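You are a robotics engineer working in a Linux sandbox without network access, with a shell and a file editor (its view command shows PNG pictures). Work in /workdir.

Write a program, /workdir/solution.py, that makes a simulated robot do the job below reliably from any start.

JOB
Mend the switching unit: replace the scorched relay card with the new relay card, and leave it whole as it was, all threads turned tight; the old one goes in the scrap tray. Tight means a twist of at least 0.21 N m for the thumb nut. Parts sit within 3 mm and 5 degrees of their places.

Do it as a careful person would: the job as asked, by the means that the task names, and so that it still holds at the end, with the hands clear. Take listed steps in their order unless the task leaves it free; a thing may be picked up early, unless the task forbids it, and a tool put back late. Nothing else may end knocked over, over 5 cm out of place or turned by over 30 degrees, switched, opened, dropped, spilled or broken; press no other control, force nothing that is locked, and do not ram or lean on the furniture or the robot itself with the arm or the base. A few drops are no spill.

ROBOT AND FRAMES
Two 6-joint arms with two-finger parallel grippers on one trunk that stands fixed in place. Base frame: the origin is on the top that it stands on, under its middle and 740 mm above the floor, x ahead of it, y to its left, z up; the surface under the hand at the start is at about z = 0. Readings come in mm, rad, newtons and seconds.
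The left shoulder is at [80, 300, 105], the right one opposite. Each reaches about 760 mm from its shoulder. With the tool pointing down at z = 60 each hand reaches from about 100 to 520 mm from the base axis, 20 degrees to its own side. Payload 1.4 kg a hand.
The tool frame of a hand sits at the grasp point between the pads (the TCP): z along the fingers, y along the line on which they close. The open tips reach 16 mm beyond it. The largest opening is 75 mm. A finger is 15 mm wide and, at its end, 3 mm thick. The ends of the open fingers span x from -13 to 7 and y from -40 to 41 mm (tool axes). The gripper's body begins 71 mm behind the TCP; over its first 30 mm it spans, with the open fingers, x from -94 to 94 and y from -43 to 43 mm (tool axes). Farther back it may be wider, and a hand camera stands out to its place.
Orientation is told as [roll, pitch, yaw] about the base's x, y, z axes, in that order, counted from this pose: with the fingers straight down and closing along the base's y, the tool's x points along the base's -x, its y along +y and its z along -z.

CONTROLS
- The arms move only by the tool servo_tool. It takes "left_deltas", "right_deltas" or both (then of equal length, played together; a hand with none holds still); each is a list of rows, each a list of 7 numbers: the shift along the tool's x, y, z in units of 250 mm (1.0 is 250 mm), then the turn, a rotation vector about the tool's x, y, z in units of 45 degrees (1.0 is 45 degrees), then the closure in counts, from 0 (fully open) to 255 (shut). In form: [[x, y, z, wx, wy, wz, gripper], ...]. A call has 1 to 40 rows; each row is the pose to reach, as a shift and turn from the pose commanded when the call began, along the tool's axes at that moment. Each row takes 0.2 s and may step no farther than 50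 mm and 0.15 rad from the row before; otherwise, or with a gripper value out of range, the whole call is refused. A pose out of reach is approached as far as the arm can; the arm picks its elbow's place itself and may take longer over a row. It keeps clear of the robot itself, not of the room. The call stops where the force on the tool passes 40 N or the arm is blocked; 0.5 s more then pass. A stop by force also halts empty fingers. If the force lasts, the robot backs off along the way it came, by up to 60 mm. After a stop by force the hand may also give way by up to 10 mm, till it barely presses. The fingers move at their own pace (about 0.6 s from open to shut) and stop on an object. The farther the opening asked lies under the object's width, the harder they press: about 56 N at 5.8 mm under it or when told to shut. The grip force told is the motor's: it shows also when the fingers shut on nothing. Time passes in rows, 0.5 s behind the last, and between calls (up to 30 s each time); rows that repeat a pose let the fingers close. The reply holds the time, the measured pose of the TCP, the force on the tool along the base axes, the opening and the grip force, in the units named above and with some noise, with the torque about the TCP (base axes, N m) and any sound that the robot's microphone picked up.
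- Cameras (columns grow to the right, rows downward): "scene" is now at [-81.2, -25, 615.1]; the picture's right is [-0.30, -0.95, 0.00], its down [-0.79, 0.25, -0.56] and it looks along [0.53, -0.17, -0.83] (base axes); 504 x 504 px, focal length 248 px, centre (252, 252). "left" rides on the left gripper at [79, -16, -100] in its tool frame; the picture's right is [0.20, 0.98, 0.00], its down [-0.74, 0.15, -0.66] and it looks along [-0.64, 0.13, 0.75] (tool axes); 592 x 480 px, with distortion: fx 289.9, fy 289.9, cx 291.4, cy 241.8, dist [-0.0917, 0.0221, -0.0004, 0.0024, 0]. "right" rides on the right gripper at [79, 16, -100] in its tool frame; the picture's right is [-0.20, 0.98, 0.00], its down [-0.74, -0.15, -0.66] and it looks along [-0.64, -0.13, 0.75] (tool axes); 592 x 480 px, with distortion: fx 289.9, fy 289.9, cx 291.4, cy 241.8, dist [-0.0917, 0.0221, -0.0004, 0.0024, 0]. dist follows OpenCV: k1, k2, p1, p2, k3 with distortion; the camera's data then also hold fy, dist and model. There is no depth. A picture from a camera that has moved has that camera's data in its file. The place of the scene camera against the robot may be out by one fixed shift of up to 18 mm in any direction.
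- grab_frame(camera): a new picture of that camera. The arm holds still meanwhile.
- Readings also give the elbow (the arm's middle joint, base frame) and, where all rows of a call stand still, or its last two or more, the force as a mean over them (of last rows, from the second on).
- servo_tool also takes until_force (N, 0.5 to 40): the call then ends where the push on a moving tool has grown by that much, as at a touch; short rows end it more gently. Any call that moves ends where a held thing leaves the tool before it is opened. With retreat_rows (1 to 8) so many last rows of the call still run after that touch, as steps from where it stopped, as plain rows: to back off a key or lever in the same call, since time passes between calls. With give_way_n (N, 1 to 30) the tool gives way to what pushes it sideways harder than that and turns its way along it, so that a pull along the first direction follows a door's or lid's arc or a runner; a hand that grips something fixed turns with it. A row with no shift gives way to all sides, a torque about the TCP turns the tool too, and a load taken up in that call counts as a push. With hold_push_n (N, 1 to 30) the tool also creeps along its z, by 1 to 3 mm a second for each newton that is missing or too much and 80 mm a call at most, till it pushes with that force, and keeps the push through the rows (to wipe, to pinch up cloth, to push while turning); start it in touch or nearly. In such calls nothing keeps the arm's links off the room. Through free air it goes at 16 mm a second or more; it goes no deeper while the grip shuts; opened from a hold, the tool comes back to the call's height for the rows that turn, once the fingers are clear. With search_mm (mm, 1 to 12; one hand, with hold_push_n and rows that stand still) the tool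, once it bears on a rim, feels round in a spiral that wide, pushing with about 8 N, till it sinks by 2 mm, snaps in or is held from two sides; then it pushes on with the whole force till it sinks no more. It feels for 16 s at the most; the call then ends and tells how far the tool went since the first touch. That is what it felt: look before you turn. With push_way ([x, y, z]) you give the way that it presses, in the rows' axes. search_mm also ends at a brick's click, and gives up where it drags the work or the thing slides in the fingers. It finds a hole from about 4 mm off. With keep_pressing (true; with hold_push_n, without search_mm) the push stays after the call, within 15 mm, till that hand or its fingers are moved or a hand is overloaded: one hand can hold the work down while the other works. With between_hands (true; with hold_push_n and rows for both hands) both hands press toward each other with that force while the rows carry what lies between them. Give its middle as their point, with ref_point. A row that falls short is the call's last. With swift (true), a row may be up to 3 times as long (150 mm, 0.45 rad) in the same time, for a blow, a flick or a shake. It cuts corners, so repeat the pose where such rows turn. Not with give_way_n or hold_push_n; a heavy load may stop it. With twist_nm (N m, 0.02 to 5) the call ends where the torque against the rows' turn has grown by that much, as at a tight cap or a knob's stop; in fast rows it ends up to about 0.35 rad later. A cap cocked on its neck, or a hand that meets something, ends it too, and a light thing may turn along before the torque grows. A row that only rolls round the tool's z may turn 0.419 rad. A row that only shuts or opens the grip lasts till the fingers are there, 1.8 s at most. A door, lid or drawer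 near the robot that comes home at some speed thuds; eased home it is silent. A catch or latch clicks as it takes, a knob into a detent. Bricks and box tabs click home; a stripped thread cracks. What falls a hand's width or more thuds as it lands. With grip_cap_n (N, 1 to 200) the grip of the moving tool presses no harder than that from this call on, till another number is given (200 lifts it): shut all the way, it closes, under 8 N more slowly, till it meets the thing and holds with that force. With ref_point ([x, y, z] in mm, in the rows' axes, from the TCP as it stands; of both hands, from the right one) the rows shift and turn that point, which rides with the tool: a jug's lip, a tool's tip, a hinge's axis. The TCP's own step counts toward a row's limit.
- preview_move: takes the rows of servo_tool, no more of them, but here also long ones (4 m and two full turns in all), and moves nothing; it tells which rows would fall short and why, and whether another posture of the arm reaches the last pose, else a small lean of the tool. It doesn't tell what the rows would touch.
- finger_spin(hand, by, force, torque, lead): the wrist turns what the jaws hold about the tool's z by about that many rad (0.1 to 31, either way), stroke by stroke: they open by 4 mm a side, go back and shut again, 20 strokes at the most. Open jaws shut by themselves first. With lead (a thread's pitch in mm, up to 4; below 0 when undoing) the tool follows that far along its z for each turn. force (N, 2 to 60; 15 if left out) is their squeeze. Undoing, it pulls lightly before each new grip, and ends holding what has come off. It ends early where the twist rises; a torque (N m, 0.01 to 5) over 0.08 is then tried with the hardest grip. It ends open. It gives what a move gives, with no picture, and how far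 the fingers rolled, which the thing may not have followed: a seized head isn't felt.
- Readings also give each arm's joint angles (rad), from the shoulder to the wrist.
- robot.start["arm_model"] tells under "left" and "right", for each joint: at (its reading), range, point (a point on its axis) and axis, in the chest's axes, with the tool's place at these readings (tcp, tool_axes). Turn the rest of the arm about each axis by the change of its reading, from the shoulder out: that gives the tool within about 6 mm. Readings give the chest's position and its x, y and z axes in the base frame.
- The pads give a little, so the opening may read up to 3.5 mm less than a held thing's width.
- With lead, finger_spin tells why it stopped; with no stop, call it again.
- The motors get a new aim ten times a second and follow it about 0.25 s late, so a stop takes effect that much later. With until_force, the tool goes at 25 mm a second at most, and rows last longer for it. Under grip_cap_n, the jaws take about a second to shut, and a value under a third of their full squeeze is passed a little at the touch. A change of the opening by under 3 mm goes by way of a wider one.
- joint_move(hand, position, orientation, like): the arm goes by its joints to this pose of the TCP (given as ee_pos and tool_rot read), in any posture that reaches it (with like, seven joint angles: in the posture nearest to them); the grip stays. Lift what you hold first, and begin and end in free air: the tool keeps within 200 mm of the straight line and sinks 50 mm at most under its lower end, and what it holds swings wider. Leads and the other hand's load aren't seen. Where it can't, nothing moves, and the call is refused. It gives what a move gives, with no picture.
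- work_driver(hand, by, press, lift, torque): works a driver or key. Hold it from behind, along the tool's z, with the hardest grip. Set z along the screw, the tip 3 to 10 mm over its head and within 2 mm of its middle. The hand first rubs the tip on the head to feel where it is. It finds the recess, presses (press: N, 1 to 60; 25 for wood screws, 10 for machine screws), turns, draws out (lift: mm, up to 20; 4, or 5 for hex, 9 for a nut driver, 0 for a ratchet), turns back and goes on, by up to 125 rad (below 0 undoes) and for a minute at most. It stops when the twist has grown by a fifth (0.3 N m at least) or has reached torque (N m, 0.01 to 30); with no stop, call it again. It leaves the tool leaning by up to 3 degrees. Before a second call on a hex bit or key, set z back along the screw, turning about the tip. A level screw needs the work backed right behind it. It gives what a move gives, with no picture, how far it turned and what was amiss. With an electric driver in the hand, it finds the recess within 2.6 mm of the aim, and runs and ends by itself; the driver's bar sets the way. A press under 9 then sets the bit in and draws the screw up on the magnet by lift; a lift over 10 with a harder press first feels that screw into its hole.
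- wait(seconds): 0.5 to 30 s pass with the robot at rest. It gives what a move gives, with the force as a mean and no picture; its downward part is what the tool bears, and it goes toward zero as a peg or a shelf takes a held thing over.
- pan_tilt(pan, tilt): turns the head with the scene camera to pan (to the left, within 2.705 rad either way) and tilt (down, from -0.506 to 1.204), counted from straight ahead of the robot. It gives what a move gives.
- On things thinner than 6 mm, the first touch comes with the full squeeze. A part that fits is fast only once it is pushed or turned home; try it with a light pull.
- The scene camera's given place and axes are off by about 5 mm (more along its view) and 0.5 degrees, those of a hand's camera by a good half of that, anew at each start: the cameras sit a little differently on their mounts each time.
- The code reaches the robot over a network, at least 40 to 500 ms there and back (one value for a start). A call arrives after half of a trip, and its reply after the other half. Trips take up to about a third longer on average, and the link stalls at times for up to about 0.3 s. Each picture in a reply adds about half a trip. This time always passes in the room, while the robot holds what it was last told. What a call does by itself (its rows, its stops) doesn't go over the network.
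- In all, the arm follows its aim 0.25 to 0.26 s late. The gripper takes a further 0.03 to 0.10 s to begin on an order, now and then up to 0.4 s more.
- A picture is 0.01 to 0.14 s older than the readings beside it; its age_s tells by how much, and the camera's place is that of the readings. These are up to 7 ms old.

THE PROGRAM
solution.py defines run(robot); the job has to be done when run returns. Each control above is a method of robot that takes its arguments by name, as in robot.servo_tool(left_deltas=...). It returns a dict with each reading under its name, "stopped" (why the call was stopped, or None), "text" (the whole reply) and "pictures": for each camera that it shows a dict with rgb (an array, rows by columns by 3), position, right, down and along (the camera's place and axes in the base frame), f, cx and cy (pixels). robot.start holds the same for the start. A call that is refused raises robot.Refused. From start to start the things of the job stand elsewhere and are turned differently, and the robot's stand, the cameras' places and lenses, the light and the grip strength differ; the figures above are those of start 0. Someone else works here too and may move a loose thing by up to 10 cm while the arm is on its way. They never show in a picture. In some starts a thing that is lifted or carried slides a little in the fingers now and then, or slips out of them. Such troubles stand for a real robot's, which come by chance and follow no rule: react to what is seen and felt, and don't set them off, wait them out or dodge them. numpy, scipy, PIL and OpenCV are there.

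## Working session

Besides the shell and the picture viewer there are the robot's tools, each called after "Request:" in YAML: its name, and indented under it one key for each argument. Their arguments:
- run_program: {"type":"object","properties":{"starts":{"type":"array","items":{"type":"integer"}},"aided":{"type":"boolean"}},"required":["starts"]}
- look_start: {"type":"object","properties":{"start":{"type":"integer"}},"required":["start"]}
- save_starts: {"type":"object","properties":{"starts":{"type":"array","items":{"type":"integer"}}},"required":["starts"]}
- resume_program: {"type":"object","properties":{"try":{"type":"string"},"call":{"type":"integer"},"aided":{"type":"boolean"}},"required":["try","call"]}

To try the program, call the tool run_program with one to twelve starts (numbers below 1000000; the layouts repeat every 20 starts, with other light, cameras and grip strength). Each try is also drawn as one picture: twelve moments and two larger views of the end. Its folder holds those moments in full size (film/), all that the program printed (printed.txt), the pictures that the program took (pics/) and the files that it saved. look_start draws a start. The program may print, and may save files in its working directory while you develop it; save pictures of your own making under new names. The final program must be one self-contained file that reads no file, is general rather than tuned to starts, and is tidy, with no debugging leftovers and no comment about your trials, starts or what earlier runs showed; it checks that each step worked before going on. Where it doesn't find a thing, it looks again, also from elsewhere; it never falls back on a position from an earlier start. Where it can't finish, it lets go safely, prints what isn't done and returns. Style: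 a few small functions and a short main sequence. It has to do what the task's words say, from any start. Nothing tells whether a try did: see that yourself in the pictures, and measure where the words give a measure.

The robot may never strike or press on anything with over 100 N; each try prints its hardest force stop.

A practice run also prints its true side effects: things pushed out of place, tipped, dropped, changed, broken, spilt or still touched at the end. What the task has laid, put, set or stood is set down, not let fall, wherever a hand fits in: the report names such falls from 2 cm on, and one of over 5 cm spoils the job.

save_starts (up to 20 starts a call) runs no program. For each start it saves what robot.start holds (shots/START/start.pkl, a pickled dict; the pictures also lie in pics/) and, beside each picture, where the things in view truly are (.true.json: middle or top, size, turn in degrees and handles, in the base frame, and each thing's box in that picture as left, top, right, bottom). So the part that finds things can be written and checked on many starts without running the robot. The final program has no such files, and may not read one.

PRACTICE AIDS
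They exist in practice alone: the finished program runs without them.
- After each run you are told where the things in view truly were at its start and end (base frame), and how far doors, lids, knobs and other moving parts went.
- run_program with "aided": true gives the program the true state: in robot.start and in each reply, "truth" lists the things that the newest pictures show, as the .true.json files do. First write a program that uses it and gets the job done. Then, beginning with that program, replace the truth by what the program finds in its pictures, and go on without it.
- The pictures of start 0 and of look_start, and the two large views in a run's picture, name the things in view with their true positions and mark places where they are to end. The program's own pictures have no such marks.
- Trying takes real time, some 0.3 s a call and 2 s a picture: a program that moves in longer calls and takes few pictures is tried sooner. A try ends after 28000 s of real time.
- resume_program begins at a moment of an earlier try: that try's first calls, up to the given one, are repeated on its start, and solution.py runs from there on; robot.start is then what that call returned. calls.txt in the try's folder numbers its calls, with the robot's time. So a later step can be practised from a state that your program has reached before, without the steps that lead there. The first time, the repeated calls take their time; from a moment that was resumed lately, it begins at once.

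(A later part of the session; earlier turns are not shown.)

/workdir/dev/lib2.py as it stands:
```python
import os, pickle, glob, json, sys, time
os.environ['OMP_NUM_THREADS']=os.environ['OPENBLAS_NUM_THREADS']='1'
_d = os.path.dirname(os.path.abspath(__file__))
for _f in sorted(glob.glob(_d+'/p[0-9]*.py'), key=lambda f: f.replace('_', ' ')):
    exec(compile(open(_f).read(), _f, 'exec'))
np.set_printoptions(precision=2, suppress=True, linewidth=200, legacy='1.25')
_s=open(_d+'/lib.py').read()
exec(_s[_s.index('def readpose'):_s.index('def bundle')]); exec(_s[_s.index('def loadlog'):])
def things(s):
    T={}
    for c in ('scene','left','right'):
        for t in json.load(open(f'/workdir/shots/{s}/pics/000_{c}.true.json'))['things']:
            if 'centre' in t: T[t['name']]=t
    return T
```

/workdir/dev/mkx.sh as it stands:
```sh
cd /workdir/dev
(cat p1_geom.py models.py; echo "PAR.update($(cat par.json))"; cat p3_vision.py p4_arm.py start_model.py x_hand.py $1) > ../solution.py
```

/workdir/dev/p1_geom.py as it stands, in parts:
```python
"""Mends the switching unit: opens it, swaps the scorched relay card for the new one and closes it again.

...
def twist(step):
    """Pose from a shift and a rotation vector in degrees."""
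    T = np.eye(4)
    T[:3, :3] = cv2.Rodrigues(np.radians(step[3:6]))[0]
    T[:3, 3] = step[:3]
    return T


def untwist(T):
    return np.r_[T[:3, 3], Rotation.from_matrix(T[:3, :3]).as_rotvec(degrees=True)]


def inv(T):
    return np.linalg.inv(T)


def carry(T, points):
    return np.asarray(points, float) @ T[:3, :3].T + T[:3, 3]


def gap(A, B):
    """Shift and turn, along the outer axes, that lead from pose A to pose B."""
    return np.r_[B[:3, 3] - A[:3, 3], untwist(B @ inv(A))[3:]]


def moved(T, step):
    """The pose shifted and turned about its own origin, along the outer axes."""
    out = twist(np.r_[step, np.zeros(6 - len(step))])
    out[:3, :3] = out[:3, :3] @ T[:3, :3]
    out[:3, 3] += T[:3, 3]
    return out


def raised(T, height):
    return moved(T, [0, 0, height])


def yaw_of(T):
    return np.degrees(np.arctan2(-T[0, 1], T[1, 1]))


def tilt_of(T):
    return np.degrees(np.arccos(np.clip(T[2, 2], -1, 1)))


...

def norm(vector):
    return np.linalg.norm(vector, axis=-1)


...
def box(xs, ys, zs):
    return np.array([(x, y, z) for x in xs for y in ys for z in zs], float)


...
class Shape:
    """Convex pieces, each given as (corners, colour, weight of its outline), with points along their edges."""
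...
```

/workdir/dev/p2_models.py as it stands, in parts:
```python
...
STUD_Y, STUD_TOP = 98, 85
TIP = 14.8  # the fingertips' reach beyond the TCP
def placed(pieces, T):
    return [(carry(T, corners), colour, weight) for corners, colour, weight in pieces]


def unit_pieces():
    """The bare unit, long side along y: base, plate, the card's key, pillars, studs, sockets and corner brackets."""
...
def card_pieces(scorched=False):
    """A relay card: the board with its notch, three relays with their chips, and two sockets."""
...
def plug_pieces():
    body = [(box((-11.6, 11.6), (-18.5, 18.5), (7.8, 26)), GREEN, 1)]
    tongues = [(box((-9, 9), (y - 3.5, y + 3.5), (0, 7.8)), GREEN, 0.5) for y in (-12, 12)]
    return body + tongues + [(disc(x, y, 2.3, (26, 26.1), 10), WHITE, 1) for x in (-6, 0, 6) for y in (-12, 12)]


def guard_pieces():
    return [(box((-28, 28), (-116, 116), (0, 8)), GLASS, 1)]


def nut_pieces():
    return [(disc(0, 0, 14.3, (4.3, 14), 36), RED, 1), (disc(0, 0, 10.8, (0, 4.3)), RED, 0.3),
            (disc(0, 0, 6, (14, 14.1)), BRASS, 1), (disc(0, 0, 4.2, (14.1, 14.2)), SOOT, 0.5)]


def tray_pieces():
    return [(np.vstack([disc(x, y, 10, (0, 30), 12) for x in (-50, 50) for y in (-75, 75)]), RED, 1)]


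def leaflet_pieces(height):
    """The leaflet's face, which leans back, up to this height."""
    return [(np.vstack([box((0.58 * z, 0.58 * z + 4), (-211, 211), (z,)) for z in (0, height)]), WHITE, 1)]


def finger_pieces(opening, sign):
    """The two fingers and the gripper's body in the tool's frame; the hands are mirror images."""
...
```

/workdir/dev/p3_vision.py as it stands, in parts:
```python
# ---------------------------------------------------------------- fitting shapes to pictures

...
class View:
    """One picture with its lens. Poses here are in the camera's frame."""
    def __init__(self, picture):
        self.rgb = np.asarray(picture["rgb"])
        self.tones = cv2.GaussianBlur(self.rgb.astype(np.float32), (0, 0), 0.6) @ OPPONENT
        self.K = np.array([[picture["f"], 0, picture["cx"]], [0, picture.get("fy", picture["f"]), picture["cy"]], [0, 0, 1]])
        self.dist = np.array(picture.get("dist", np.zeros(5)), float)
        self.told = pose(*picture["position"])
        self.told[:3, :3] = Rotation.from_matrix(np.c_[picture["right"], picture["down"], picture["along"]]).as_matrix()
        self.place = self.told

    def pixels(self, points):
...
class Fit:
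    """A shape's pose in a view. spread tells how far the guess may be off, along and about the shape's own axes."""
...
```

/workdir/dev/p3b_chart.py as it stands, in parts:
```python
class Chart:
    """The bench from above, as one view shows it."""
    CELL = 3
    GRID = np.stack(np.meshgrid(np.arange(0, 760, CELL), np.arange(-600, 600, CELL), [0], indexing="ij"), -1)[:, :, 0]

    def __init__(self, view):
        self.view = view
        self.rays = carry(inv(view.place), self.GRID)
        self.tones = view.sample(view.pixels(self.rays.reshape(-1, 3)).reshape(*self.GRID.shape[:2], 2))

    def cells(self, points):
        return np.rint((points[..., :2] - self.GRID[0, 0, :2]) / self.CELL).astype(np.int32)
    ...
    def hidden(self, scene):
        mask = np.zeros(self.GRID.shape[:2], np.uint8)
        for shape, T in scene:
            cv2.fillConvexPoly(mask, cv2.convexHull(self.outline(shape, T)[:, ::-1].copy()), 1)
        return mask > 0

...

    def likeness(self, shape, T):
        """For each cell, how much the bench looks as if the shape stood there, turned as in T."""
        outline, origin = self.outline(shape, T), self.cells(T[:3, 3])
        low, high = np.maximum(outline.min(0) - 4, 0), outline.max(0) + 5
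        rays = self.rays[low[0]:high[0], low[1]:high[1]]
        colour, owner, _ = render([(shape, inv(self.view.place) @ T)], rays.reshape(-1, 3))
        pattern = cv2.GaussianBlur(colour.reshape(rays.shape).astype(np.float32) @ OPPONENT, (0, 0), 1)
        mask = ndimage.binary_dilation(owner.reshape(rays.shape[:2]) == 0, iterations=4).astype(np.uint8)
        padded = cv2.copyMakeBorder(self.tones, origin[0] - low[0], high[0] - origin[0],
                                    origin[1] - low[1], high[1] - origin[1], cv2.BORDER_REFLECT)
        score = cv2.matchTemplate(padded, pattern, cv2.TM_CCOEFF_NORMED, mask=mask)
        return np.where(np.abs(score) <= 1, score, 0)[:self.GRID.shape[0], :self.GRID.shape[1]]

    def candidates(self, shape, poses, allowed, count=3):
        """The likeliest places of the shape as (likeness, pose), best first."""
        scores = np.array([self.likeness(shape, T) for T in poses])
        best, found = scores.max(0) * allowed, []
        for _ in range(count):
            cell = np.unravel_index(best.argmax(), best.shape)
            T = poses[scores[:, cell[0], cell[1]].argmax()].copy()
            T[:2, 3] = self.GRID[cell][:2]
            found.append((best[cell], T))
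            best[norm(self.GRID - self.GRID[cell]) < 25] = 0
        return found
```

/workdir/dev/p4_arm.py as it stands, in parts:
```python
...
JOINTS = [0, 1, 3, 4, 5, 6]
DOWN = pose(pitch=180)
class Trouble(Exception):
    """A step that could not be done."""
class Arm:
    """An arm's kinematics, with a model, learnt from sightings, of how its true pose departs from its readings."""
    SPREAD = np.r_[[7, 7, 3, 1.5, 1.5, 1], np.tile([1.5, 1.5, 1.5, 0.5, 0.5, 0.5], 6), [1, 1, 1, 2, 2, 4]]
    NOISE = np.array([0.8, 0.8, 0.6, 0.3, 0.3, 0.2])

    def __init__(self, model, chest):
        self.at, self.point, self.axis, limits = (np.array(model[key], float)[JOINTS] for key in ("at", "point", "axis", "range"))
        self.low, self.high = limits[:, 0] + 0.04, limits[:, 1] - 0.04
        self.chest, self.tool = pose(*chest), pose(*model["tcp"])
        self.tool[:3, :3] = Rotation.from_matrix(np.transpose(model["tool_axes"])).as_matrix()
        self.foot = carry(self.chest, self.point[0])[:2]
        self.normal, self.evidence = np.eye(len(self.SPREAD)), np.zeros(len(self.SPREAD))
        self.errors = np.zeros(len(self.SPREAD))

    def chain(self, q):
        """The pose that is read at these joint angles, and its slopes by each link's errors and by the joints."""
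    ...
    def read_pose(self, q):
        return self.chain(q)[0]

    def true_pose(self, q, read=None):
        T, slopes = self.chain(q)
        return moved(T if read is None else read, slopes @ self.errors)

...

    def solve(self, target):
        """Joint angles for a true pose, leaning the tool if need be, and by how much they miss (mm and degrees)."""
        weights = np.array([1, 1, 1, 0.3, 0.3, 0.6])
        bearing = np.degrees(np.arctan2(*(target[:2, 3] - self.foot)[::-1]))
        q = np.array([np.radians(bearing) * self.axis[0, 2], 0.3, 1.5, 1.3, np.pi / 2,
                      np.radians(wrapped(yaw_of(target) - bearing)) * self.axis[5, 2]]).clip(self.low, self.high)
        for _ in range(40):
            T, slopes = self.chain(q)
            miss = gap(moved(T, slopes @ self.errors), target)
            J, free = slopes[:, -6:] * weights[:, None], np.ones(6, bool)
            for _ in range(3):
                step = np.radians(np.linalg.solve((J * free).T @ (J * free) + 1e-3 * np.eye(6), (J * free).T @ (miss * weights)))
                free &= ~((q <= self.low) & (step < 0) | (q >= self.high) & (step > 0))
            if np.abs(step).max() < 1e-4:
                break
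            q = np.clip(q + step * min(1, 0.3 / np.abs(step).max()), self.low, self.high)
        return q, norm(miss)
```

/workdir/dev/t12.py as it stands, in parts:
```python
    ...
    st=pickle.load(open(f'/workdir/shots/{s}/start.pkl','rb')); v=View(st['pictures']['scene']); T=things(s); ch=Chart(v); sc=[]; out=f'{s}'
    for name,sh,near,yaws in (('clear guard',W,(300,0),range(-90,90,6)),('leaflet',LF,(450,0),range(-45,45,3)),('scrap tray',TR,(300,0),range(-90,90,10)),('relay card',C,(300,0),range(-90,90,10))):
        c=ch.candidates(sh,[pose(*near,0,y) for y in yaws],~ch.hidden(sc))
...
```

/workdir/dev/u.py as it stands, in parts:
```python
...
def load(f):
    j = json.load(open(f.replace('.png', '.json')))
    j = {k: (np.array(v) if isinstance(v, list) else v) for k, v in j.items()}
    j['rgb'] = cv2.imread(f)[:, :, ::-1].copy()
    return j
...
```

```bash
cd /workdir/dev; python3 - <<'E'
s=open('p1_geom.py').read()
if 'def clearance' not in s:
    s=s.rstrip()+'''

    def clearance(self, points):
        """About how far the nearest of the points stays from the shape."""
        return np.maximum.reduceat(points @ self.planes[:, :3].T + self.planes[:, 3], self.starts, axis=1).min()


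'''
    s=s.replace('''def norm(vector):''','''def axes_change(frame, T):
    """Turns a small step along the axes of frame into the same step along those of T."""
    return np.array([untwist(inv(T) @ frame @ twist(step) @ inv(frame) @ T) for step in 0.01 * np.eye(6)]).T / 0.01


def norm(vector):''')
    open('p1_geom.py','w').write(s)
s=open('p4_arm.py').read()
s=s.replace("[7, 7, 3, 1.5, 1.5, 1]","[11, 11, 3, 1.5, 1.5, 1]")
s=s.replace("""        self.errors = np.zeros(len(self.SPREAD))
""","""        self.errors = np.zeros(len(self.SPREAD))
        self.last_seen, self.residue = np.zeros(6), np.zeros(6)
""")
a=s.index("    def true_pose"); b=s.index("    def solve")
s=s[:a]+'''    def departure(self, q, slopes):
        """The step from the read pose to the true one. Near the last sighting, what the model left over counts too."""
        return slopes @ self.errors + self.residue * np.exp(-np.sum((q - self.last_seen) ** 2) / 0.5)

    def true_pose(self, q, read):
        return moved(read, self.departure(q, self.chain(q)[1]))

    def doubt(self, q):
        """Covariance of the true pose."""
        slopes = self.chain(q)[1] * self.SPREAD
        return slopes @ np.linalg.solve(self.normal, slopes.T) + np.diag(self.NOISE ** 2)

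    def learn(self, q, read, seen, information):
        rows = self.chain(q)[1] * self.SPREAD
        weighted = rows.T @ inv(inv(information / 9 + 1e-6 * np.eye(6)) + np.diag(self.NOISE ** 2))
        self.normal += weighted @ rows
        self.evidence += weighted @ gap(read, seen)
        scaled = np.linalg.solve(self.normal, self.evidence)
        self.errors, self.last_seen, self.residue = scaled * self.SPREAD, q, gap(read, seen) - rows @ scaled

    def bearing(self, T):
        return np.degrees(np.arctan2(*(T[:2, 3] - self.foot)[::-1]))

'''+s[b:]
s=s.replace("bearing = np.degrees(np.arctan2(*(target[:2, 3] - self.foot)[::-1]))","bearing = self.bearing(target)").replace("miss = gap(moved(T, slopes @ self.errors), target)","miss = gap(moved(T, self.departure(q, slopes)), target)")
open('p4_arm.py','w').write(s.rstrip()+'\n\n\n')
E
cat > p5_hand.py <<'E'
class Hand:
    """One arm with its gripper and camera. Targets are true poses of the TCP."""
    ROW_UNITS = np.array([250, 250, 250, 45, 45, 45])
    TRAVEL_LEVEL = STUD_TOP + 19

    def __init__(self, robot, side):
        self.robot, self.side, self.sign = robot, side, 1 if side == "left" else -1
        self.arm = Arm(robot.start["arm_model"][side], robot.start["chest position"])
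        self.reply, self.width, self.resting = robot.start, 75, False
        self.load, self.hold = None, None
        view = View(robot.start["pictures"][side])
        self.mount = inv(Fit(view, self.fingers(), inv(view.told) @ self.read, [3, 2, 3, 0.3, 0.3, 0.3]).pose)

    def reading(self, name):
        return np.array(self.reply[f"{self.side}_{name}"])

    def fingers(self):
        return Shape(finger_pieces(self.reading("opening"), self.sign))

    @property
    def q(self):
        return self.reading("joint angles")[JOINTS]

    @property
    def read(self):
        return pose(*self.reading("ee_pos"), *np.degrees(self.reading("tool_rot"))[::-1]) @ DOWN

    @property
    def pose(self):
        return self.arm.true_pose(self.q, self.read)

    def line(self, q0, q1, pace):
        """Read poses along a straight way between two postures, bent round the arm's own foot."""
        A, B = self.arm.read_pose(q0), self.arm.read_pose(q1)
        way = gap(A, B)
        nearest = min(230, norm(A[:2, 3] - self.arm.foot), norm(B[:2, 3] - self.arm.foot))
        count = int(max(norm(way[:3]) / pace, norm(way[3:]) / 6, np.abs(q1 - q0)[[0, 5]].sum() / 0.12)) + 1
        for share in np.arange(1, count + 1) / count:
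            T = self.arm.read_pose(q0 + share * (q1 - q0))
            T[:3, 3] = A[:3, 3] + share * way[:3]
            outward = T[:2, 3] - self.arm.foot
            T[:2, 3] = self.arm.foot + outward * max(1, nearest / norm(outward))
            yield T

    def play(self, path, widths=None, **options):
        """Follows read poses, as steps from the present one. Returns why the arm stopped early, if it did."""
        start, rows = self.read, list(zip(path, widths or [self.width] * len(path)))
        self.resting, self.width = False, rows[-1][1]
        for first in range(0, len(rows), 40):
            batch = rows[first:first + 40]
            deltas = [[*untwist(inv(start) @ T) / self.ROW_UNITS, round(255 * (1 - width / 75))] for T, width in batch]
            self.reply = self.robot.servo_tool(**{f"{self.side}_deltas": deltas}, **options)
            self.follow_load()
            if self.reply["stopped"]:
                break
            start = batch[-1][0]
        return self.reply["stopped"]

    def follow_load(self):
        if self.load:
            self.load.pose = self.pose @ self.hold
            if self.reading("opening") < 4:
                name, self.load = self.load.name, None
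                raise Trouble(f"the {name} slipped out of the fingers")

    def move(self, *targets, pace=30, **options):
        postures = [self.q] + [self.arm.solve(T)[0] for T in targets]
        return self.play([T for q0, q1 in zip(postures, postures[1:]) for T in self.line(q0, q1, pace)], **options)

    def go(self, target, within=0.7, pace=15):
        """Moves through free air, and makes up for what the soft arm falls short by."""
        for _ in range(3):
            if self.move(target, pace=pace):
                raise Trouble(f"the {self.side} hand was stopped: {self.reply['stopped']}")
            if norm(gap(self.pose, target)) < within:
                break

    def aloft(self, T):
        """The pose over T at which the fingers and their load pass over everything on the bench."""
        points = np.vstack([[0, 0, TIP]] + ([carry(self.hold, self.load.shape.corners)] if self.load else []))
        return raised(T, self.TRAVEL_LEVEL - carry(T, points)[:, 2].min())

    def travel(self, target):
        """Goes up, then across to the pose aloft of the target."""
        if self.move(self.aloft(self.pose), self.aloft(target)):
            raise Trouble(f"the {self.side} hand was stopped: {self.reply['stopped']}")

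    def jaws(self, width, **options):
        self.play([self.read], [min(width, 75)], **options)

    def rest(self):
        """Swings the arm out of the other's way and out of the scene camera's sight."""
        if not self.resting:
            self.travel(pose(*self.arm.foot, 0, 80 * self.sign) @ pose(240) @ DOWN)
            self.resting = True


E
cat > p6_job.py <<'E'
# ---------------------------------------------------------------- the things of the job

class Thing:
    """Something on the bench. period is the turn after which it looks the same."""

    def __init__(self, name, pieces, period=360, clear=False):
        self.name, self.shape, self.period, self.pose = name, Shape(pieces, clear=clear), period, None

    def alike(self, T):
        return [T @ pose(yaw=yaw) for yaw in range(0, 360, self.period)]


class Part(Thing):
    """A part of the unit. seat is its pose in the unit, entry the height over it at which it is free,
    and each grip gives the place of the fingertips, the tool's yaw and the part's width there."""

    def __init__(self, name, pieces, seat, entry, grips, period=360, clear=False):
        super().__init__(name, pieces, period, clear)
        self.seat, self.entry, self.grips, self.spot = seat, entry, grips, None
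        self.round = period < 90

    def offset(self, goal):
        """The part's step from the goal, or from the pose like it that lies nearest."""
        step = min((gap(T, self.pose) for T in self.alike(goal)), key=norm)
        return step * [1, 1, 1, 1, 1, not self.round]


class Job:
    def __init__(self, robot):
        self.robot, self.hands = robot, [Hand(robot, "left"), Hand(robot, "right")]
        self.unit = Thing("switching unit", unit_pieces())
        self.tray = Thing("scrap tray", tray_pieces(), 180)
        self.leaflet = Thing("leaflet", leaflet_pieces(265))
        ends = (("left", 1), ("right", -1))
        grips = [((0, 0, 4.2), yaw, 28.5) for yaw in range(0, 360, 30)]
        self.nuts = [Part(f"{side} thumb nut", nut_pieces(), pose(0, end * STUD_Y, 72), 16, grips, 30) for side, end in ends]
        grips = [((0, 45 * end, 1.5), -90 * end, 56) for _, end in ends]
        self.guard = Part("guard", guard_pieces(), pose(z=64), 24, grips, 180, clear=True)
        grips = [((0, 0, 13), yaw, 23.5) for yaw in (-90, 90)]
        self.plugs = [Part(f"{side} link plug", plug_pieces(), pose(0, end * 52, 37), 10, grips, 180) for side, end in ends]
        grips = [((2, 0, 10), yaw, 28) for yaw in (-90, 90)] + [((2, 0, 15), yaw, 53) for yaw in (0, 180)]
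        self.old_card = Part("scorched relay card", card_pieces(scorched=True), pose(z=30), 9, grips)
        self.new_card = Part("new relay card", card_pieces(), pose(z=30), 9, grips)
        self.fitted = [self.old_card, *self.plugs, self.guard, *self.nuts]
        self.things = [self.unit, self.tray, self.leaflet, self.new_card, *self.fitted]

    def home(self, part):
        return self.unit.pose @ part.seat

    def scene(self, *but):
        return [(thing.shape, thing.pose) for thing in self.things if thing.pose is not None and thing not in but]

    def rest(self, but=None):
        for hand in self.hands:
            if hand is not but:
                hand.rest()


# ---------------------------------------------------------------- seeing

def fit_thing(job, view, thing, guess, spread, searches=3):
    """Fits a thing from a guess in the base frame; the other things and the fingers may hide parts of it."""
    into = inv(view.place)
    others = [(shape, into @ T) for shape, T in job.scene(thing)] + view.foreground
    return Fit(view, thing.shape, into @ guess, spread, others, searches)


def sight(job, view, thing, spread, guesses=None, least=0.55):
    """Takes the thing's pose from the view, if it shows there."""
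    fits = [fit_thing(job, view, thing, guess, spread) for guess in guesses or [thing.pose]]
    best = max(fits, key=lambda fit: fit.quality * (fit.count > 20))
    if best.quality < least or best.count <= 20:
        return False
    thing.pose = view.place @ best.pose
    return True


def look(job, hand):
    """Takes a picture with the hand's camera, and from it the hand's true pose and the pose of its load."""
    view = View(job.robot.grab_frame(camera=hand.side)["pictures"][hand.side])
    view.place, view.foreground = hand.pose @ hand.mount, [(hand.fingers(), inv(hand.mount))]
    if hand.load:
        spread = axes_change(hand.pose @ pose(z=10), hand.load.pose) * [2.5, 0.7, 2.5, 1, 4, 1]
        view.shows_load = sight(job, view, hand.load, spread)
        hand.hold = inv(hand.pose) @ hand.load.pose
    change = axes_change(pose(*hand.pose[:3, 3]), job.unit.pose)
    fit = fit_thing(job, view, job.unit, job.unit.pose, 1.3 * change @ np.linalg.cholesky(hand.arm.doubt(hand.q)))
    view.shows_unit = fit.quality > 0.6 and fit.count > 100
    if view.shows_unit:
        hand.arm.learn(hand.q, hand.read, job.unit.pose @ inv(hand.mount @ fit.pose), change.T @ fit.information @ change)
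        view.place = hand.pose @ hand.mount
        hand.follow_load()
    return view


def survey(job):
    """A chart of the bench from the scene camera, with the arms out of the way."""
    job.rest()
    view = View(job.robot.grab_frame(camera="scene")["pictures"]["scene"])
    if job.unit.pose is not None:
        fit = fit_thing(job, view, job.unit, job.unit.pose, [4, 4, 4, 0.2, 0.2, 0.2])
        if fit.quality > 0.6:
            view.place = job.unit.pose @ inv(fit.pose)
    return Chart(view)


def spot_on_chart(job, chart, thing, shape=None, yaws=range(-90, 90, 10)):
    """Finds a thing that stands on the bench."""
    shape, place = shape or thing.shape, (350, 0)
    allowed = ~chart.hidden(job.scene(thing))
    for _ in range(2):
        likeness, guess = chart.candidates(shape, [pose(*place, 0, yaw) for yaw in yaws], allowed)[0]
        place = guess[:2, 3]
    if likeness < 0.5:
        return False
    thing.pose = guess
    sight(job, chart.view, thing, [5, 5, 0.01, 0.01, 0.01, 4], least=0.3)
    return True


def find_things(job):
    job.robot.pan_tilt(pan=0, tilt=1.0)
    chart = survey(job)
    closed = unit_pieces() + placed(card_pieces(scorched=True), job.old_card.seat)
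    closed = [piece for piece in closed if np.ptp(piece[0], axis=0).max() > 25]
    closed += [(carry(job.guard.seat, job.guard.shape.corners), (125, 130, 130), 0)]
    closed += [piece for nut in job.nuts for piece in placed(nut_pieces()[:1], nut.seat)]
    if not spot_on_chart(job, chart, job.unit, Shape(closed)):
        raise Trouble("the switching unit is not to be seen")
    for part in job.fitted:
        part.pose = job.home(part)
    spot_on_chart(job, chart, job.leaflet, yaws=range(-45, 45, 5))
    for thing in (job.tray, job.new_card):
        if not spot_on_chart(job, chart, thing):
            raise Trouble(f"the {thing.name} is not to be seen")


def get_bearings(job, hand):
    """Shows the unit to a hand's camera from several sides, so that the arm's errors become known."""
    job.rest(but=hand)
    sightings = 0
    for x, y, yaw in ((0, 40, 0), (-20, 90, 80), (0, 70, -70), (-30, 20, -30), (0, 100, 30), (20, 60, 0)):
        place = job.unit.pose @ pose(x, y * hand.sign)
        hand.travel(pose(*place[:3, 3], hand.arm.bearing(place) + (yaw + 20) * hand.sign) @ DOWN)
        hand.jaws(75)
        sightings += look(job, hand).shows_unit
        if sightings == 3:
            return
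    raise Trouble(f"the {hand.side} hand's camera does not find the unit")


# ---------------------------------------------------------------- planning

def awkwardness(job, hand, part, T, width, lift):
    """What speaks against a pose of the tool: it is hard to reach, or the gripper comes near other things."""
    q, miss = hand.arm.solve(T)
    cost = 10 * miss + 10 * hand.arm.solve(raised(T, lift))[1] + max(0, abs(q[5]) - 1.6) * 10
    cost += max(0, 220 - norm(T[:2, 3] - hand.arm.foot)) / 10
    fingers = np.vstack([corners for corners, _, _ in finger_pieces(width + 14, hand.sign)])
    points = carry(T, np.vstack([fingers, (fingers[4:] + fingers[:-4]) / 2, box((-94, 0, 105), (-62, 0, 62), (-71,))]))
    points = points[np.abs(carry(inv(T), points)[:, 1]) > width / 2]
    return cost + sum(4 * max(0, 4 - shape.clearance(carry(inv(P), points))) for shape, P in job.scene(part, job.tray))


def best_grip(job, part, goal, hands):
    """The hand and grip that take the part from where it is to the goal most easily: (cost, hand, grip, width, goal)."""
    options = []
    for hand in hands:
        for lean in (0,) if part.round else (0, -14, 14, -26, 26):
            for tips, yaw, width in part.grips:
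                grip = raised(pose(*tips, yaw, lean), abs(lean) / 10) @ DOWN @ pose(z=-TIP)
                cost = abs(lean) / 4 + awkwardness(job, hand, part, part.pose @ grip, width, hand.TRAVEL_LEVEL - part.pose[2, 3])
                if cost < min([option[0] for option in options], default=np.inf):
                    options += [(cost + awkwardness(job, hand, part, end @ grip, width, hand.TRAVEL_LEVEL - end[2, 3]),
                                 hand, grip, width, end) for end in goal]
    return min(options, key=lambda option: option[0])


def free_spots(job, chart, part):
    """Poses on the bare bench at which the part could be laid aside, best first."""
    taken = job.scene(part) + [(other.shape, other.spot) for other in job.fitted if other.spot is not None and other is not part]
    room = np.minimum(chart.room(), ndimage.distance_transform_edt(~chart.hidden(taken)) * chart.CELL)
    size = part.shape.corners.max(0)
    footprint = box(np.linspace(-size[0], size[0], 3), np.linspace(-size[1], size[1], 9), (0,))
    places, home, spots = chart.GRID[30:150:4, 60:-60:4].reshape(-1, 3), job.home(part), []
    for turn in (0,) if part.round else (0, -30, 30, -60, 60, 90):
        cells = chart.cells(places[:, None] + carry(pose(yaw=yaw_of(home) + turn), footprint)).clip(0)
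        margin = room[cells[..., 0], cells[..., 1]].min(1)
        cost = norm(places - home[:3, 3]) + abs(turn) + 6 * np.maximum(0, 40 - margin)
        spots += [(cost[k], pose(*places[k], yaw_of(home) + turn)) for k in np.flatnonzero(margin > 18)]
    return [T for _, T in sorted(spots, key=lambda spot: spot[0])]


def choose_spot(job, chart, part, hands):
    tried = []
    for spot in free_spots(job, chart, part):
        if len(tried) < 12 and all(norm(gap(spot, T)) > 40 for _, T in tried):
            tried.append((best_grip(job, part, part.alike(spot), hands)[0] + len(tried), spot))
            if tried[-1][0] < 8:
                break
    if not tried:
        raise Trouble(f"there is no room on the bench for the {part.name}")
    part.spot = min(tried, key=lambda entry: entry[0])[1]


# ---------------------------------------------------------------- handling

def pick(job, part, goals, hands):
    """Grips the part so that it can be brought to one of the goals. Returns the hand and that goal."""
    _, hand, grip, width, goal = best_grip(job, part, goals, hands)
    job.rest(but=hand)
    hand.width = 75
    hand.travel(part.pose @ grip)
    hand.go(raised(part.pose @ grip, 50), within=4)
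    loose = part.pose[2, 3] < 25
    guesses = [part.pose @ pose(yaw=yaw) for yaw in ((0, 180) if loose and part.period == 360 else (0,))]
    if not sight(job, look(job, hand), part, [6, 6, 4, 5, 5, 6] if loose else [1.5, 1.5, 1, 1, 1, 1], guesses):
        raise Trouble(f"the {part.name} is not where it was")
    cost, hand, grip, width, goal = best_grip(job, part, goals, [hand])
    hand.width = min(75, width + 18)
    over = raised(part.pose @ grip, part.shape.corners[:, 2].max() - grip[2, 3] + TIP + 7)
    if norm(gap(hand.pose, over)[3:]) > 30:
        hand.travel(over)
    hand.go(over, within=1.5)
    if not sight(job, look(job, hand), part, [2, 2, 2, 2, 2, 2] if loose else [1, 1, 0.5, 0.5, 0.5, 1]):
        raise Trouble(f"the {part.name} is not where it was")
    hand.go(part.pose @ grip, pace=8)
    take_hold(hand, part, width)
    return hand, goal


def take_hold(hand, part, width):
    hand.jaws(0)
    if abs(hand.reading("opening") - width) > 4:
        raise Trouble(f"the fingers did not get hold of the {part.name}")
    hand.load, hand.hold = part, inv(hand.pose) @ part.pose


def draw_out(hand):
    """Lifts the load slowly till it is free of its seat."""
    start = hand.pose
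    hand.go(raised(start, hand.load.entry + 8), within=4, pace=5)
    if hand.pose[2, 3] < start[2, 3] + hand.load.entry:
        raise Trouble(f"the {hand.load.name} does not come free")


def let_go(hand, extra=16):
    hand.load = None
    hand.jaws(hand.reading("opening") + extra)


def set_down(job, hand, goal):
    """Stands the load on the bench or in the tray, and sees that it stays there."""
    part = hand.load
    hand.travel(goal @ inv(hand.hold))
    hand.go(raised(goal, 35) @ inv(hand.hold), within=5)
    look(job, hand)
    hand.go(raised(goal, 7) @ inv(hand.hold), within=1.5, pace=10)
    for _ in range(3):
        before = part.pose[2, 3]
        hand.move(raised(goal, -10) @ inv(hand.hold), pace=2.5, until_force=6)
        if part.pose[2, 3] < goal[2, 3] + 1.5 or part.pose[2, 3] > before - 1:
            break
    let_go(hand)
    hand.go(raised(hand.pose, 35), within=5)
    if not sight(job, look(job, hand), part, [2, 2, 2, 2, 2, 2]):
        raise Trouble(f"the {part.name} did not stay where it was put")


def lay_aside(job, part):
    choose_spot(job, survey(job), part, job.hands)
    hand, goal = pick(job, part, part.alike(part.spot), job.hands)
    draw_out(hand)
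    set_down(job, hand, goal)


def scrap(job, card):
    if not spot_on_chart(job, survey(job), job.tray):
        raise Trouble("the scrap tray is not to be seen")
    hand, goal = pick(job, card, job.tray.alike(raised(job.tray.pose, 4)), job.hands)
    draw_out(hand)
    within = inv(job.tray.pose) @ goal
    hand.travel(goal @ inv(hand.hold))
    hand.jaws(0)
    if not sight(job, look(job, hand), job.tray, [8, 8, 2, 1, 1, 4], least=0.4):
        raise Trouble("the scrap tray is not where it was")
    set_down(job, hand, job.tray.pose @ within)


def line_up(job, hand, goal):
    """Brings the load to just over its seat, by what the camera shows of both."""
    part = hand.load
    hand.travel(goal @ inv(hand.hold))
    for height in (12, 0, 0, 0):
        hand.go(raised(goal, part.entry + height) @ inv(hand.hold), within=3 if height else 0.6)
        view = look(job, hand)
        if not (view.shows_unit and view.shows_load):
            raise Trouble(f"the {part.name} and its seat cannot both be seen")
        if not height and norm(part.offset(goal)[[0, 1, 5]]) < 0.7:
            break


def press_home(job, hand, goal, depth):
    part = hand.load
    hand.move(raised(goal, -depth) @ inv(hand.hold), pace=3)
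    look(job, hand)
    if part.offset(goal)[2] > 2:
        raise Trouble(f"the {part.name} does not go into its seat")
    hand.play([raised(hand.read, depth - 1)])


def put_in(job, part):
    hand, goal = pick(job, part, part.alike(job.home(part)), job.hands)
    line_up(job, hand, goal)
    press_home(job, hand, goal, 12 if part in job.plugs else 5)
    let_go(hand)
    hand.go(raised(hand.pose, 30), within=5)
    if not sight(job, look(job, hand), part, [1.5, 1.5, 1.5, 2, 2, 2]) or norm(part.offset(goal)) > 3:
        raise Trouble(f"the {part.name} does not sit in its place")


# ---------------------------------------------------------------- thumb nuts

PITCH, STROKE = 1.25, 210


def nut_hand(job, nut):
    return min(job.hands, key=lambda hand: norm(job.home(nut)[:2, 3] - hand.arm.foot))


def on_nut(job, hand, nut, rise, turn):
    """The tool's pose on a nut that stands so far over its seat, turned so far from the middle of the wrist's range."""
    home = job.home(nut)
    return pose(*home[:2, 3], home[2, 3] + rise + 4.2 + TIP, hand.arm.bearing(home) + turn) @ DOWN


def swing(job, hand, nut, rises, turns, step=21):
    """Read poses for a turn about the nut's axis."""
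    count = int(np.ceil(abs(turns[1] - turns[0]) / step)) + 1
    return [hand.arm.read_pose(hand.arm.solve(on_nut(job, hand, nut, rise, turn))[0])
            for rise, turn in zip(np.linspace(*rises, count), np.linspace(*turns, count))]


def unscrew(job, nut):
    hand, end = nut_hand(job, nut), STROKE / 2
    chart = survey(job)
    if job.guard.spot is None:
        choose_spot(job, chart, job.guard, job.hands)
    choose_spot(job, chart, nut, [hand])
    hand.width = 48
    hand.travel(on_nut(job, hand, nut, 0, end))
    for turn in (end, -end):
        hand.go(on_nut(job, hand, nut, 20, turn), within=3)
        if not sight(job, look(job, hand), nut, [1, 1, 3, 1, 1, 0.01]):
            raise Trouble(f"the {nut.name} is not on its stud")
    rise, lead = max(0, nut.offset(job.home(nut))[2]), PITCH * STROKE / 360
    for _ in range(18):
        hand.go(on_nut(job, hand, nut, rise, -end), within=1.5)
        pull = 7 if rise > 6.5 else lead
        path = swing(job, hand, nut, (rise, rise + pull), (-end, end))
        hand.play([hand.read] + path[1:], [0] * len(path), swift=True)
        if abs(hand.reading("opening") - 28.5) > 4:
            raise Trouble(f"the fingers did not get hold of the {nut.name}")
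        rise = min(rise + lead, 8)
        if hand.pose[2, 3] > on_nut(job, hand, nut, rise + 3.5, end)[2, 3]:
            break
        path = swing(job, hand, nut, (rise - pull + lead,) * 2, (end, -end))
        hand.play([raised(hand.read, lead - pull)] * 2 + path[1:], [0] + [48] * len(path), swift=True)
    else:
        raise Trouble(f"the {nut.name} does not come off")
    hand.load, hand.hold = nut, inv(pose(z=4.2 + TIP) @ DOWN)
    hand.go(on_nut(job, hand, nut, 24, end), within=4, pace=5)
    set_down(job, hand, pose(*nut.spot[:3, 3], hand.arm.bearing(nut.spot)))


def screw_on(job, nut):
    hand, end = nut_hand(job, nut), STROKE / 2
    pick(job, nut, nut.alike(job.home(nut)), [hand])
    goal = pose(*job.home(nut)[:3, 3], yaw_of(on_nut(job, hand, nut, 0, end) @ hand.hold))
    line_up(job, hand, goal)
    press_home(job, hand, raised(goal, 7.5), 4)
    rise, lead = 7.5, PITCH * STROKE / 360
    hand.load = None
    for k in range(16):
        path = swing(job, hand, nut, (rise - 2 * (k < 2), rise - lead - 2 * (k < 2)), (end, -end), 21 if rise > 1.6 else 7)
        hand.jaws(0)
        if hand.play(path[1:], swift=rise > 1.6, twist_nm=0.3):
            break
        rise = max(rise - lead, 0)
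        path = swing(job, hand, nut, (rise, rise), (-end, end))
        hand.play([hand.read] + path[1:], [48] * len(path), swift=True)
        hand.go(on_nut(job, hand, nut, rise, end), within=1.5)
        sight(job, look(job, hand), nut, [1, 1, 2, 2, 2, 0.01])
    let_go(hand)
    hand.go(raised(hand.pose, 22), within=5)
    sight(job, look(job, hand), nut, [1, 1, 2, 2, 2, 0.01])


# ---------------------------------------------------------------- the job

def steps_of(job):
    return [(find_things,), *[(get_bearings, hand) for hand in job.hands],
            *[(unscrew, nut) for nut in job.nuts], *[(lay_aside, part) for part in (job.guard, *job.plugs)], (scrap, job.old_card),
            *[(put_in, part) for part in (job.new_card, *job.plugs, job.guard)], *[(screw_on, nut) for nut in job.nuts]]


def run(robot):
    job = Job(robot)
    for step, *what in steps_of(job):
        step(job, *what)
E
python3 - <<'E'
s=open('/workdir/dev/p3_vision.py').read()
s=s.replace("        self.place = self.told\n","        self.place, self.foreground = self.told, []\n        self.shows_unit = self.shows_load = False\n")
open('/workdir/dev/p3_vision.py','w').write(s)
E
cat > harness.py <<'E'


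# ======== development harness
import pickle, time, glob, traceback, sys
np.set_printoptions(precision=1, suppress=True, linewidth=220, legacy='1.25')
class Dev: log = []; calls = 0; job = None; out = None; truth = []; states = {}; t0 = time.time(); fits = []
def note(*a): print(*a, file=Dev.out, flush=True)
def short(T): return np.r_[T[:3, 3], Rotation.from_matrix(T[:3, :3]).as_euler('xyz', degrees=True)]
class Spy:
    def __init__(s, robot): s.robot, s.start, s.Refused = robot, robot.start, robot.Refused
    def __getattr__(s, name):
        def call(**kw):
            r = getattr(s.robot, name)(**kw); Dev.calls += 1
            if r.get('truth'): Dev.truth = r['truth']
            stack = '<'.join(f.name for f in traceback.extract_stack()[-2:-6:-1] if f.name not in ('play', 'run', 'step', 'wrapped_step'))
            if name == 'grab_frame':
                pic = r['pictures'][kw['camera']]; Dev.fits = []
                Dev.log.append(dict(tag=stack, side=kw['camera'], pic={**pic, 'rgb': cv2.imencode('.png', np.asarray(pic['rgb']))[1]}, state=state(Dev.job), truth=r.get('truth'), fits=Dev.fits))
                note(f'{Dev.calls} PIC {len(Dev.log) - 1} {kw["camera"]} {stack}')
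            elif name == 'servo_tool':
                k = 'left' if 'left_deltas' in kw else 'right'; h = Dev.job.hands[k == 'right']; old = h.reply; h.reply = r
                note(Dev.calls, 't%.0f' % r['time'], k[0].upper(), stack, len(kw[k + '_deltas']), short(h.pose @ inv(DOWN)), 'F', r[k + '_wrist_force'], 'Mz', r[k + '_moment'][2], 'op', r[k + '_opening'], r.get('heard') or '', (r['stopped'] or '')[:150]); h.reply = old
            else: note(Dev.calls, name, r.get('heard') or '')
            return r
        return call
def state(job):
    import copy
    return copy.deepcopy(dict(calls=Dev.calls, things={t.name: {k: v for k, v in vars(t).items() if k in ('pose', 'spot')} for t in job.things},
        hands=[{**{k: v for k, v in vars(h).items() if k in ('mount', 'width', 'resting', 'hold')}, 'reply': {k: v for k, v in h.reply.items() if k not in ('pictures', 'truth')}} for h in job.hands],
        loads=[h.load and h.load.name for h in job.hands], arms=[vars(h.arm) for h in job.hands]))
def restore(job, st):
    for t in job.things: vars(t).update(st['things'].get(t.name, {}))
    for h, a, b, l in zip(job.hands, st['hands'], st['arms'], st['loads']):
        vars(h).update(a); vars(h.arm).update(b); h.load = next((t for t in job.things if t.name == l), None)
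_fit_thing = fit_thing
def fit_thing(job, view, thing, guess, spread, *a, **k):
    f = _fit_thing(job, view, thing, guess, spread, *a, **k); P = view.place @ f.pose
    if hasattr(f, 'debug'): Dev.fits.append(f.debug)
    if thing is job.unit:
        m = view.foreground[0][1] if view.foreground else np.eye(4)
        note('     unit q%.2f n%d' % (f.quality, f.count), 'innov', gap(view.place @ m, guess @ inv(f.pose) @ m))
    else:
        rel = short(inv(job.unit.pose) @ P); tr = ''
        if Dev.centre is not None:
            c = carry(inv(job.unit.pose) @ P, [0, 0, thing.shape.corners[:, 2].max() / 2])
            ts = [(np.array(t['centre']) - Dev.centre, t['yaw'] + 90, t['tilt']) for t in Dev.truth if 'centre' in t and t['name'].split()[-1] == thing.name.split()[-1]]
            if ts: t = min(ts, key=lambda t: norm(t[0] - c)); tr = f'err {c - t[0]} true yaw {t[1]} tilt {t[2]}'
        note('     %s q%.2f n%d' % (thing.name, f.quality, f.count), rel, 'd', gap(guess, P), tr)
    return f
_steps_of, _run = steps_of, run
def steps_of(job):
    Dev.job = job; steps = _steps_of(job); first = 0
    if CFG.get('resume'):
        d = glob.glob('/workdir/runs/%03d_*' % CFG['resume'][0])[0]; first = CFG['resume'][1]
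        st = pickle.load(open(d + '/states.pkl', 'rb'))[first]; restore(job, st); Dev.calls = st['calls']
    def wrap(i, f):
        def wrapped_step(job, *a):
            if i not in Dev.states:
                Dev.states[i] = state(job); pickle.dump(Dev.states, open('states.pkl', 'wb'))
            note(f'==== step {i} {f.__name__} {getattr(a[0], "name", "") if a else ""} call {Dev.calls} real {time.time() - Dev.t0:.0f} cpu {time.process_time():.0f}')
            try: return f(job, *a)
            except Trouble as t: note('!!!! TROUBLE', t); raise
        wrapped_step.__name__ = f.__name__
        return wrapped_step
    if 'extra' in globals(): steps = extra(job, steps)
    return [tuple(wrap(i, x) if callable(x) else x for x in s) for i, s in enumerate(steps)][first:CFG.get('stop')] + [tuple(wrap(CFG.get('stop') or len(steps), lambda job, *a: None) if callable(x) else x for x in steps[0])]
def run(robot):
    Dev.out = open('dev.txt', 'w'); spy = Spy(robot)
    if CFG.get('resume'): spy.start = pickle.load(open(glob.glob('/workdir/runs/%03d_*' % CFG['resume'][0])[0] + '/start.pkl', 'rb'))
    pickle.dump(dict(spy.start), open('start.pkl', 'wb'))
    Dev.centre = next((np.r_[t['centre'][:2], 0] for t in spy.start.get('truth', []) if t['name'] == 'clear guard'), None)
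    try: _run(spy)
    except Exception: note(traceback.format_exc()); print(traceback.format_exc()[-600:])
    finally:
        pickle.dump(Dev.log, open('log.pkl', 'wb')); print('calls', Dev.calls, 'pics', len(Dev.log), 'real %.0f cpu %.0f' % (time.time() - Dev.t0, time.process_time()), 'last step', max(Dev.states, default=None))
E
cat > mk.sh <<'E'
cd /workdir/dev
(cat p1_geom.py p2_models.py p3_vision.py p3b_chart.py p4_arm.py p5_hand.py p6_job.py; echo; echo "CFG = dict($1)"; cat harness.py $2) > ../solution.py
python3 -c "import ast;ast.parse(open('/workdir/solution.py').read())"
E
cat > t13.py <<'E'
from lib2 import *
class R:
    def __init__(s,st): s.start=st
    def pan_tilt(s,**k): pass
    def grab_frame(s,camera): return s.start
ims=[]
for s in map(int,sys.argv[1].split(',')):
    t0=time.time(); job=Job(R(pickle.load(open(f'/workdir/shots/{s}/start.pkl','rb'))))
    for h in job.hands: h.resting=True
    try: find_things(job)
    except Trouble as t: print(t)
    T=things(s); print(s,'leaf',job.leaflet.pose is not None and ((job.leaflet.pose@pose(94))[:2,3]-T['leaflet']['centre'][:2],yaw_of(job.leaflet.pose)-90-T['leaflet']['yaw']),time.time()-t0)
    ch=survey(job)
    for p in (job.guard,*job.nuts,*job.plugs):
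        hs=[nut_hand(job,p)] if p.round else job.hands
        choose_spot(job,ch,p,hs); c,h,g,w,e=best_grip(job,p,p.alike(p.spot),hs); print('  ',p.name,p.spot[:2,3],round(yaw_of(p.spot)),'%.1f'%c,h.side,round(180-tilt_of(g)),'%.1f'%(time.time()-t0))
    for p,G in ((job.old_card,job.tray.pose is not None and job.tray.alike(job.tray.pose)),(job.new_card,[job.home(job.new_card)])):
        if G and p.pose is not None:
            for o in (job.guard,*job.nuts,*job.plugs): o.pose=o.spot
            c,h,g,w,e=best_grip(job,p,G,job.hands); print('  ',p.name,'%.1f'%c,h.side,w,round(180-tilt_of(g))); p.pose=e
E
python3 t13.py 0,2 > o0 & python3 t13.py 8,12 > o1; wait; cat o0 o1
```

```text
0 leaf False 10.203197002410889
   guard [138. -60.] 0 1.1 right 0 10.6
   left thumb nut [150. 120.] 0 1.9 left 0 11.4
   right thumb nut [ 378. -228.] 0 0.2 right 0 11.7
   left link plug [366. -84.] 0 11.0 right 0 13.5
   right link plug [ 378. -156.] 0 11.1 right 0 16.6
   scorched relay card 0.1 right 28 0
   new relay card 3.5 left 28 14
2 leaf False 11.094232082366943
   guard [222.  60.] 0 0.1 left 0 11.5
   left thumb nut [258. 240.] 0 1.3 left 0 12.2
   right thumb nut [ 366. -144.] 0 0.0 right 0 12.7
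   left link plug [138.  60.] 0 11.1 left 0 14.0
   right link plug [ 438. -132.] 0 25.4 right 26 18.4
   scorched relay card 5.7 right 28 14
   new relay card 1.0 left 28 0
8 leaf False 10.171347379684448
   guard [222.  84.] 0 0.1 left 0 10.5
   left thumb nut [438. 300.] 0 0.0 left 0 11.0
   right thumb nut [198. -84.] 0 1.1 left 0 15.5
   left link plug [138.  96.] 0 11.3 left 0 18.2
   right link plug [426. -84.] 0 25.4 right 26 20.2
   scorched relay card 6.5 right 28 26
   new relay card 0.6 left 53 0
12 leaf False 9.997021913528442
   guard [210. -36.] 0 0.1 right 0 10.4
   left thumb nut [246. 144.] 0 0.0 left 0 10.9
   right thumb nut [ 378. -228.] 0 0.0 right 0 11.5
   left link plug [426. 168.] 0 25.3 left 26 13.1
   right link plug [126. -84.] 0 11.1 right 0 15.6
   scorched relay card 5.6 right 28 14
   new relay card 3.6 left 53 14
```

```bash
cd /workdir/dev; python3 - <<'E'
s=open('p3b_chart.py').read()
s=s.replace('''    def likeness(self, shape, T):
        """For each cell, how much the bench looks as if the shape stood there, turned as in T."""''','''    def likeness(self, shape, whole, T):
        """For each cell, how much it looks as if the shape, a telling part of the whole, stood there, turned as in T."""''')
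s=s.replace('''        mask = ndimage.binary_dilation(owner.reshape(rays.shape[:2]) == 0, iterations=4).astype(np.uint8)
''','''        own = owner.reshape(rays.shape[:2]) == 0
        mask = own | ndimage.binary_dilation(own, iterations=4) & ~self.hidden([(whole, T)])[window]
''').replace("mask=mask)","mask=mask.astype(np.uint8))").replace('''        rays = self.rays[low[0]:high[0], low[1]:high[1]]
''','''        window = np.s_[low[0]:high[0], low[1]:high[1]]
        rays = self.rays[window]
''').replace("def candidates(self, shape, poses","def candidates(self, shape, whole, poses").replace("self.likeness(shape, T)","self.likeness(shape, whole, T)").replace("np.arange(0, 760, CELL)","np.arange(0, 630, CELL)")
open('p3b_chart.py','w').write(s)
s=open('p6_job.py').read()
s=s.replace("chart.candidates(shape, [","chart.candidates(shape, thing.shape, [").replace("job.leaflet, yaws=range(-45, 45, 5))","job.leaflet, Shape(leaflet_pieces(15)), range(-44, 45, 2))")
s=s.replace("cost = norm(places - home[:3, 3]) + abs(turn) + 6 * np.maximum(0, 40 - margin)","cost = norm(places - carry(home, (-110, 0, 0))) + abs(turn) + 5 * np.maximum(0, 30 - margin)")
open('p6_job.py','w').write(s)
s=open('t13.py').read()
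s=s.replace("'%.1f'%(time.time()-t0))","'%.1f'%(time.time()-t0)); p.pose=p.spot").replace("    ch=survey(job)","    if len(sys.argv)>2: continue\n    ch=survey(job)")
open('t13.py','w').write(s)
E
(python3 t13.py 0,2; python3 t13.py 1,3,4,5,6,7,9,10 x) > o0 & (python3 t13.py 8,12; python3 t13.py 11,13,14,15,16,17,18,19 x)> o1; wait; cat o0 o1
```

```text
0 leaf (array([10.88, -0.41]), 0.06698415791797174) 9.324429512023926
   guard [138. -60.] 0 1.1 right 0 9.7
   left thumb nut [138. 108.] 0 1.3 left 0 10.5
   right thumb nut [ 366. -180.] 0 0.2 right 0 12.2
   left link plug [90. 96.] 0 3.5 right 14 12.5
   right link plug [ 150. -228.] 0 7.7 left 26 13.1
   scorched relay card 0.1 right 28 0
   new relay card 3.5 left 28 14
2 leaf (array([13.08, -4.29]), 0.2919565877286061) 9.279843091964722
   guard [234.  48.] 0 0.1 left 0 9.6
   left thumb nut [234. 216.] 0 2.7 left 0 10.4
   right thumb nut [162. -48.] 0 0.0 right 0 10.9
   left link plug [162. 108.] 0 0.3 left 0 11.1
   right link plug [162.  24.] 0 3.6 left 14 11.4
   scorched relay card 5.7 right 28 14
   new relay card 1.0 left 28 0
1 leaf (array([3.2, 7.1]), -0.5222003710419187) 9.542435884475708
3 leaf (array([2.1 , 8.55]), -0.6063131608780452) 9.626066207885742
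the scrap tray is not to be seen
4 leaf (array([ 6.94, -9.81]), 0.4071683379149249) 7.802852153778076
5 leaf (array([27.26, 12.01]), -0.2513933960825483) 9.082053184509277
6 leaf (array([ 0.49, -7.98]), 0.2646938831544787) 9.009502649307251
the new relay card is not to be seen
7 leaf (array([  5.52, -13.13]), 0.6359657468344011) 8.697175979614258
9 leaf (array([7.96, 4.69]), 0.5618490098103024) 8.615583658218384
10 leaf (array([3.33, 5.54]), -0.6076834054182001) 9.590564727783203
8 leaf (array([ 9.63, -7.18]), 0.9970725632695263) 9.295854568481445
   guard [234.  96.] 0 0.1 left 0 9.6
   left thumb nut [150. 192.] 0 8.0 left 0 10.6
   right thumb nut [234. -72.] 0 1.1 left 0 11.1
   left link plug [162. 132.] 0 2.4 left 0 11.5
   right link plug [162.  48.] 0 3.6 left 14 11.7
   scorched relay card 6.5 right 28 26
   new relay card 0.6 left 53 0
12 leaf (array([ 1.78, 13.52]), 0.8130544442159646) 9.144572496414185
   guard [222. -36.] 0 0.1 right 0 9.5
   left thumb nut [222. 132.] 0 0.0 left 0 10.1
   right thumb nut [ 150. -132.] 0 3.0 right 0 10.8
   left link plug [150.  24.] 0 3.6 right 14 11.1
   right link plug [150. -72.] 0 0.1 right 0 11.3
   scorched relay card 5.6 right 28 14
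   new relay card 3.6 left 53 14
11 leaf (array([-3.31,  9.64]), -0.45037219012672836) 9.602839708328247
13 leaf (array([9.63, 1.38]), 0.5860159305761528) 9.432255506515503
14 leaf (array([ 3.99, 12.84]), -0.3456686829442077) 8.943291187286377
15 leaf (array([4.81, 0.57]), -1.4783290305256713) 8.968507051467896
16 leaf (array([10.07, 13.38]), 0.15663602518264952) 8.68125605583191
17 leaf (array([-9.11,  1.77]), 0.41184383320060647) 8.787473440170288
18 leaf (array([ -3.13, -15.32]), -0.4224696280223412) 8.727513074874878
19 leaf (array([ 4.76, -0.46]), 0.17731235147887503) 8.738149642944336
```

```bash
cd /workdir/dev; sh mk.sh "stop=3"
```

```text
(no output)
```

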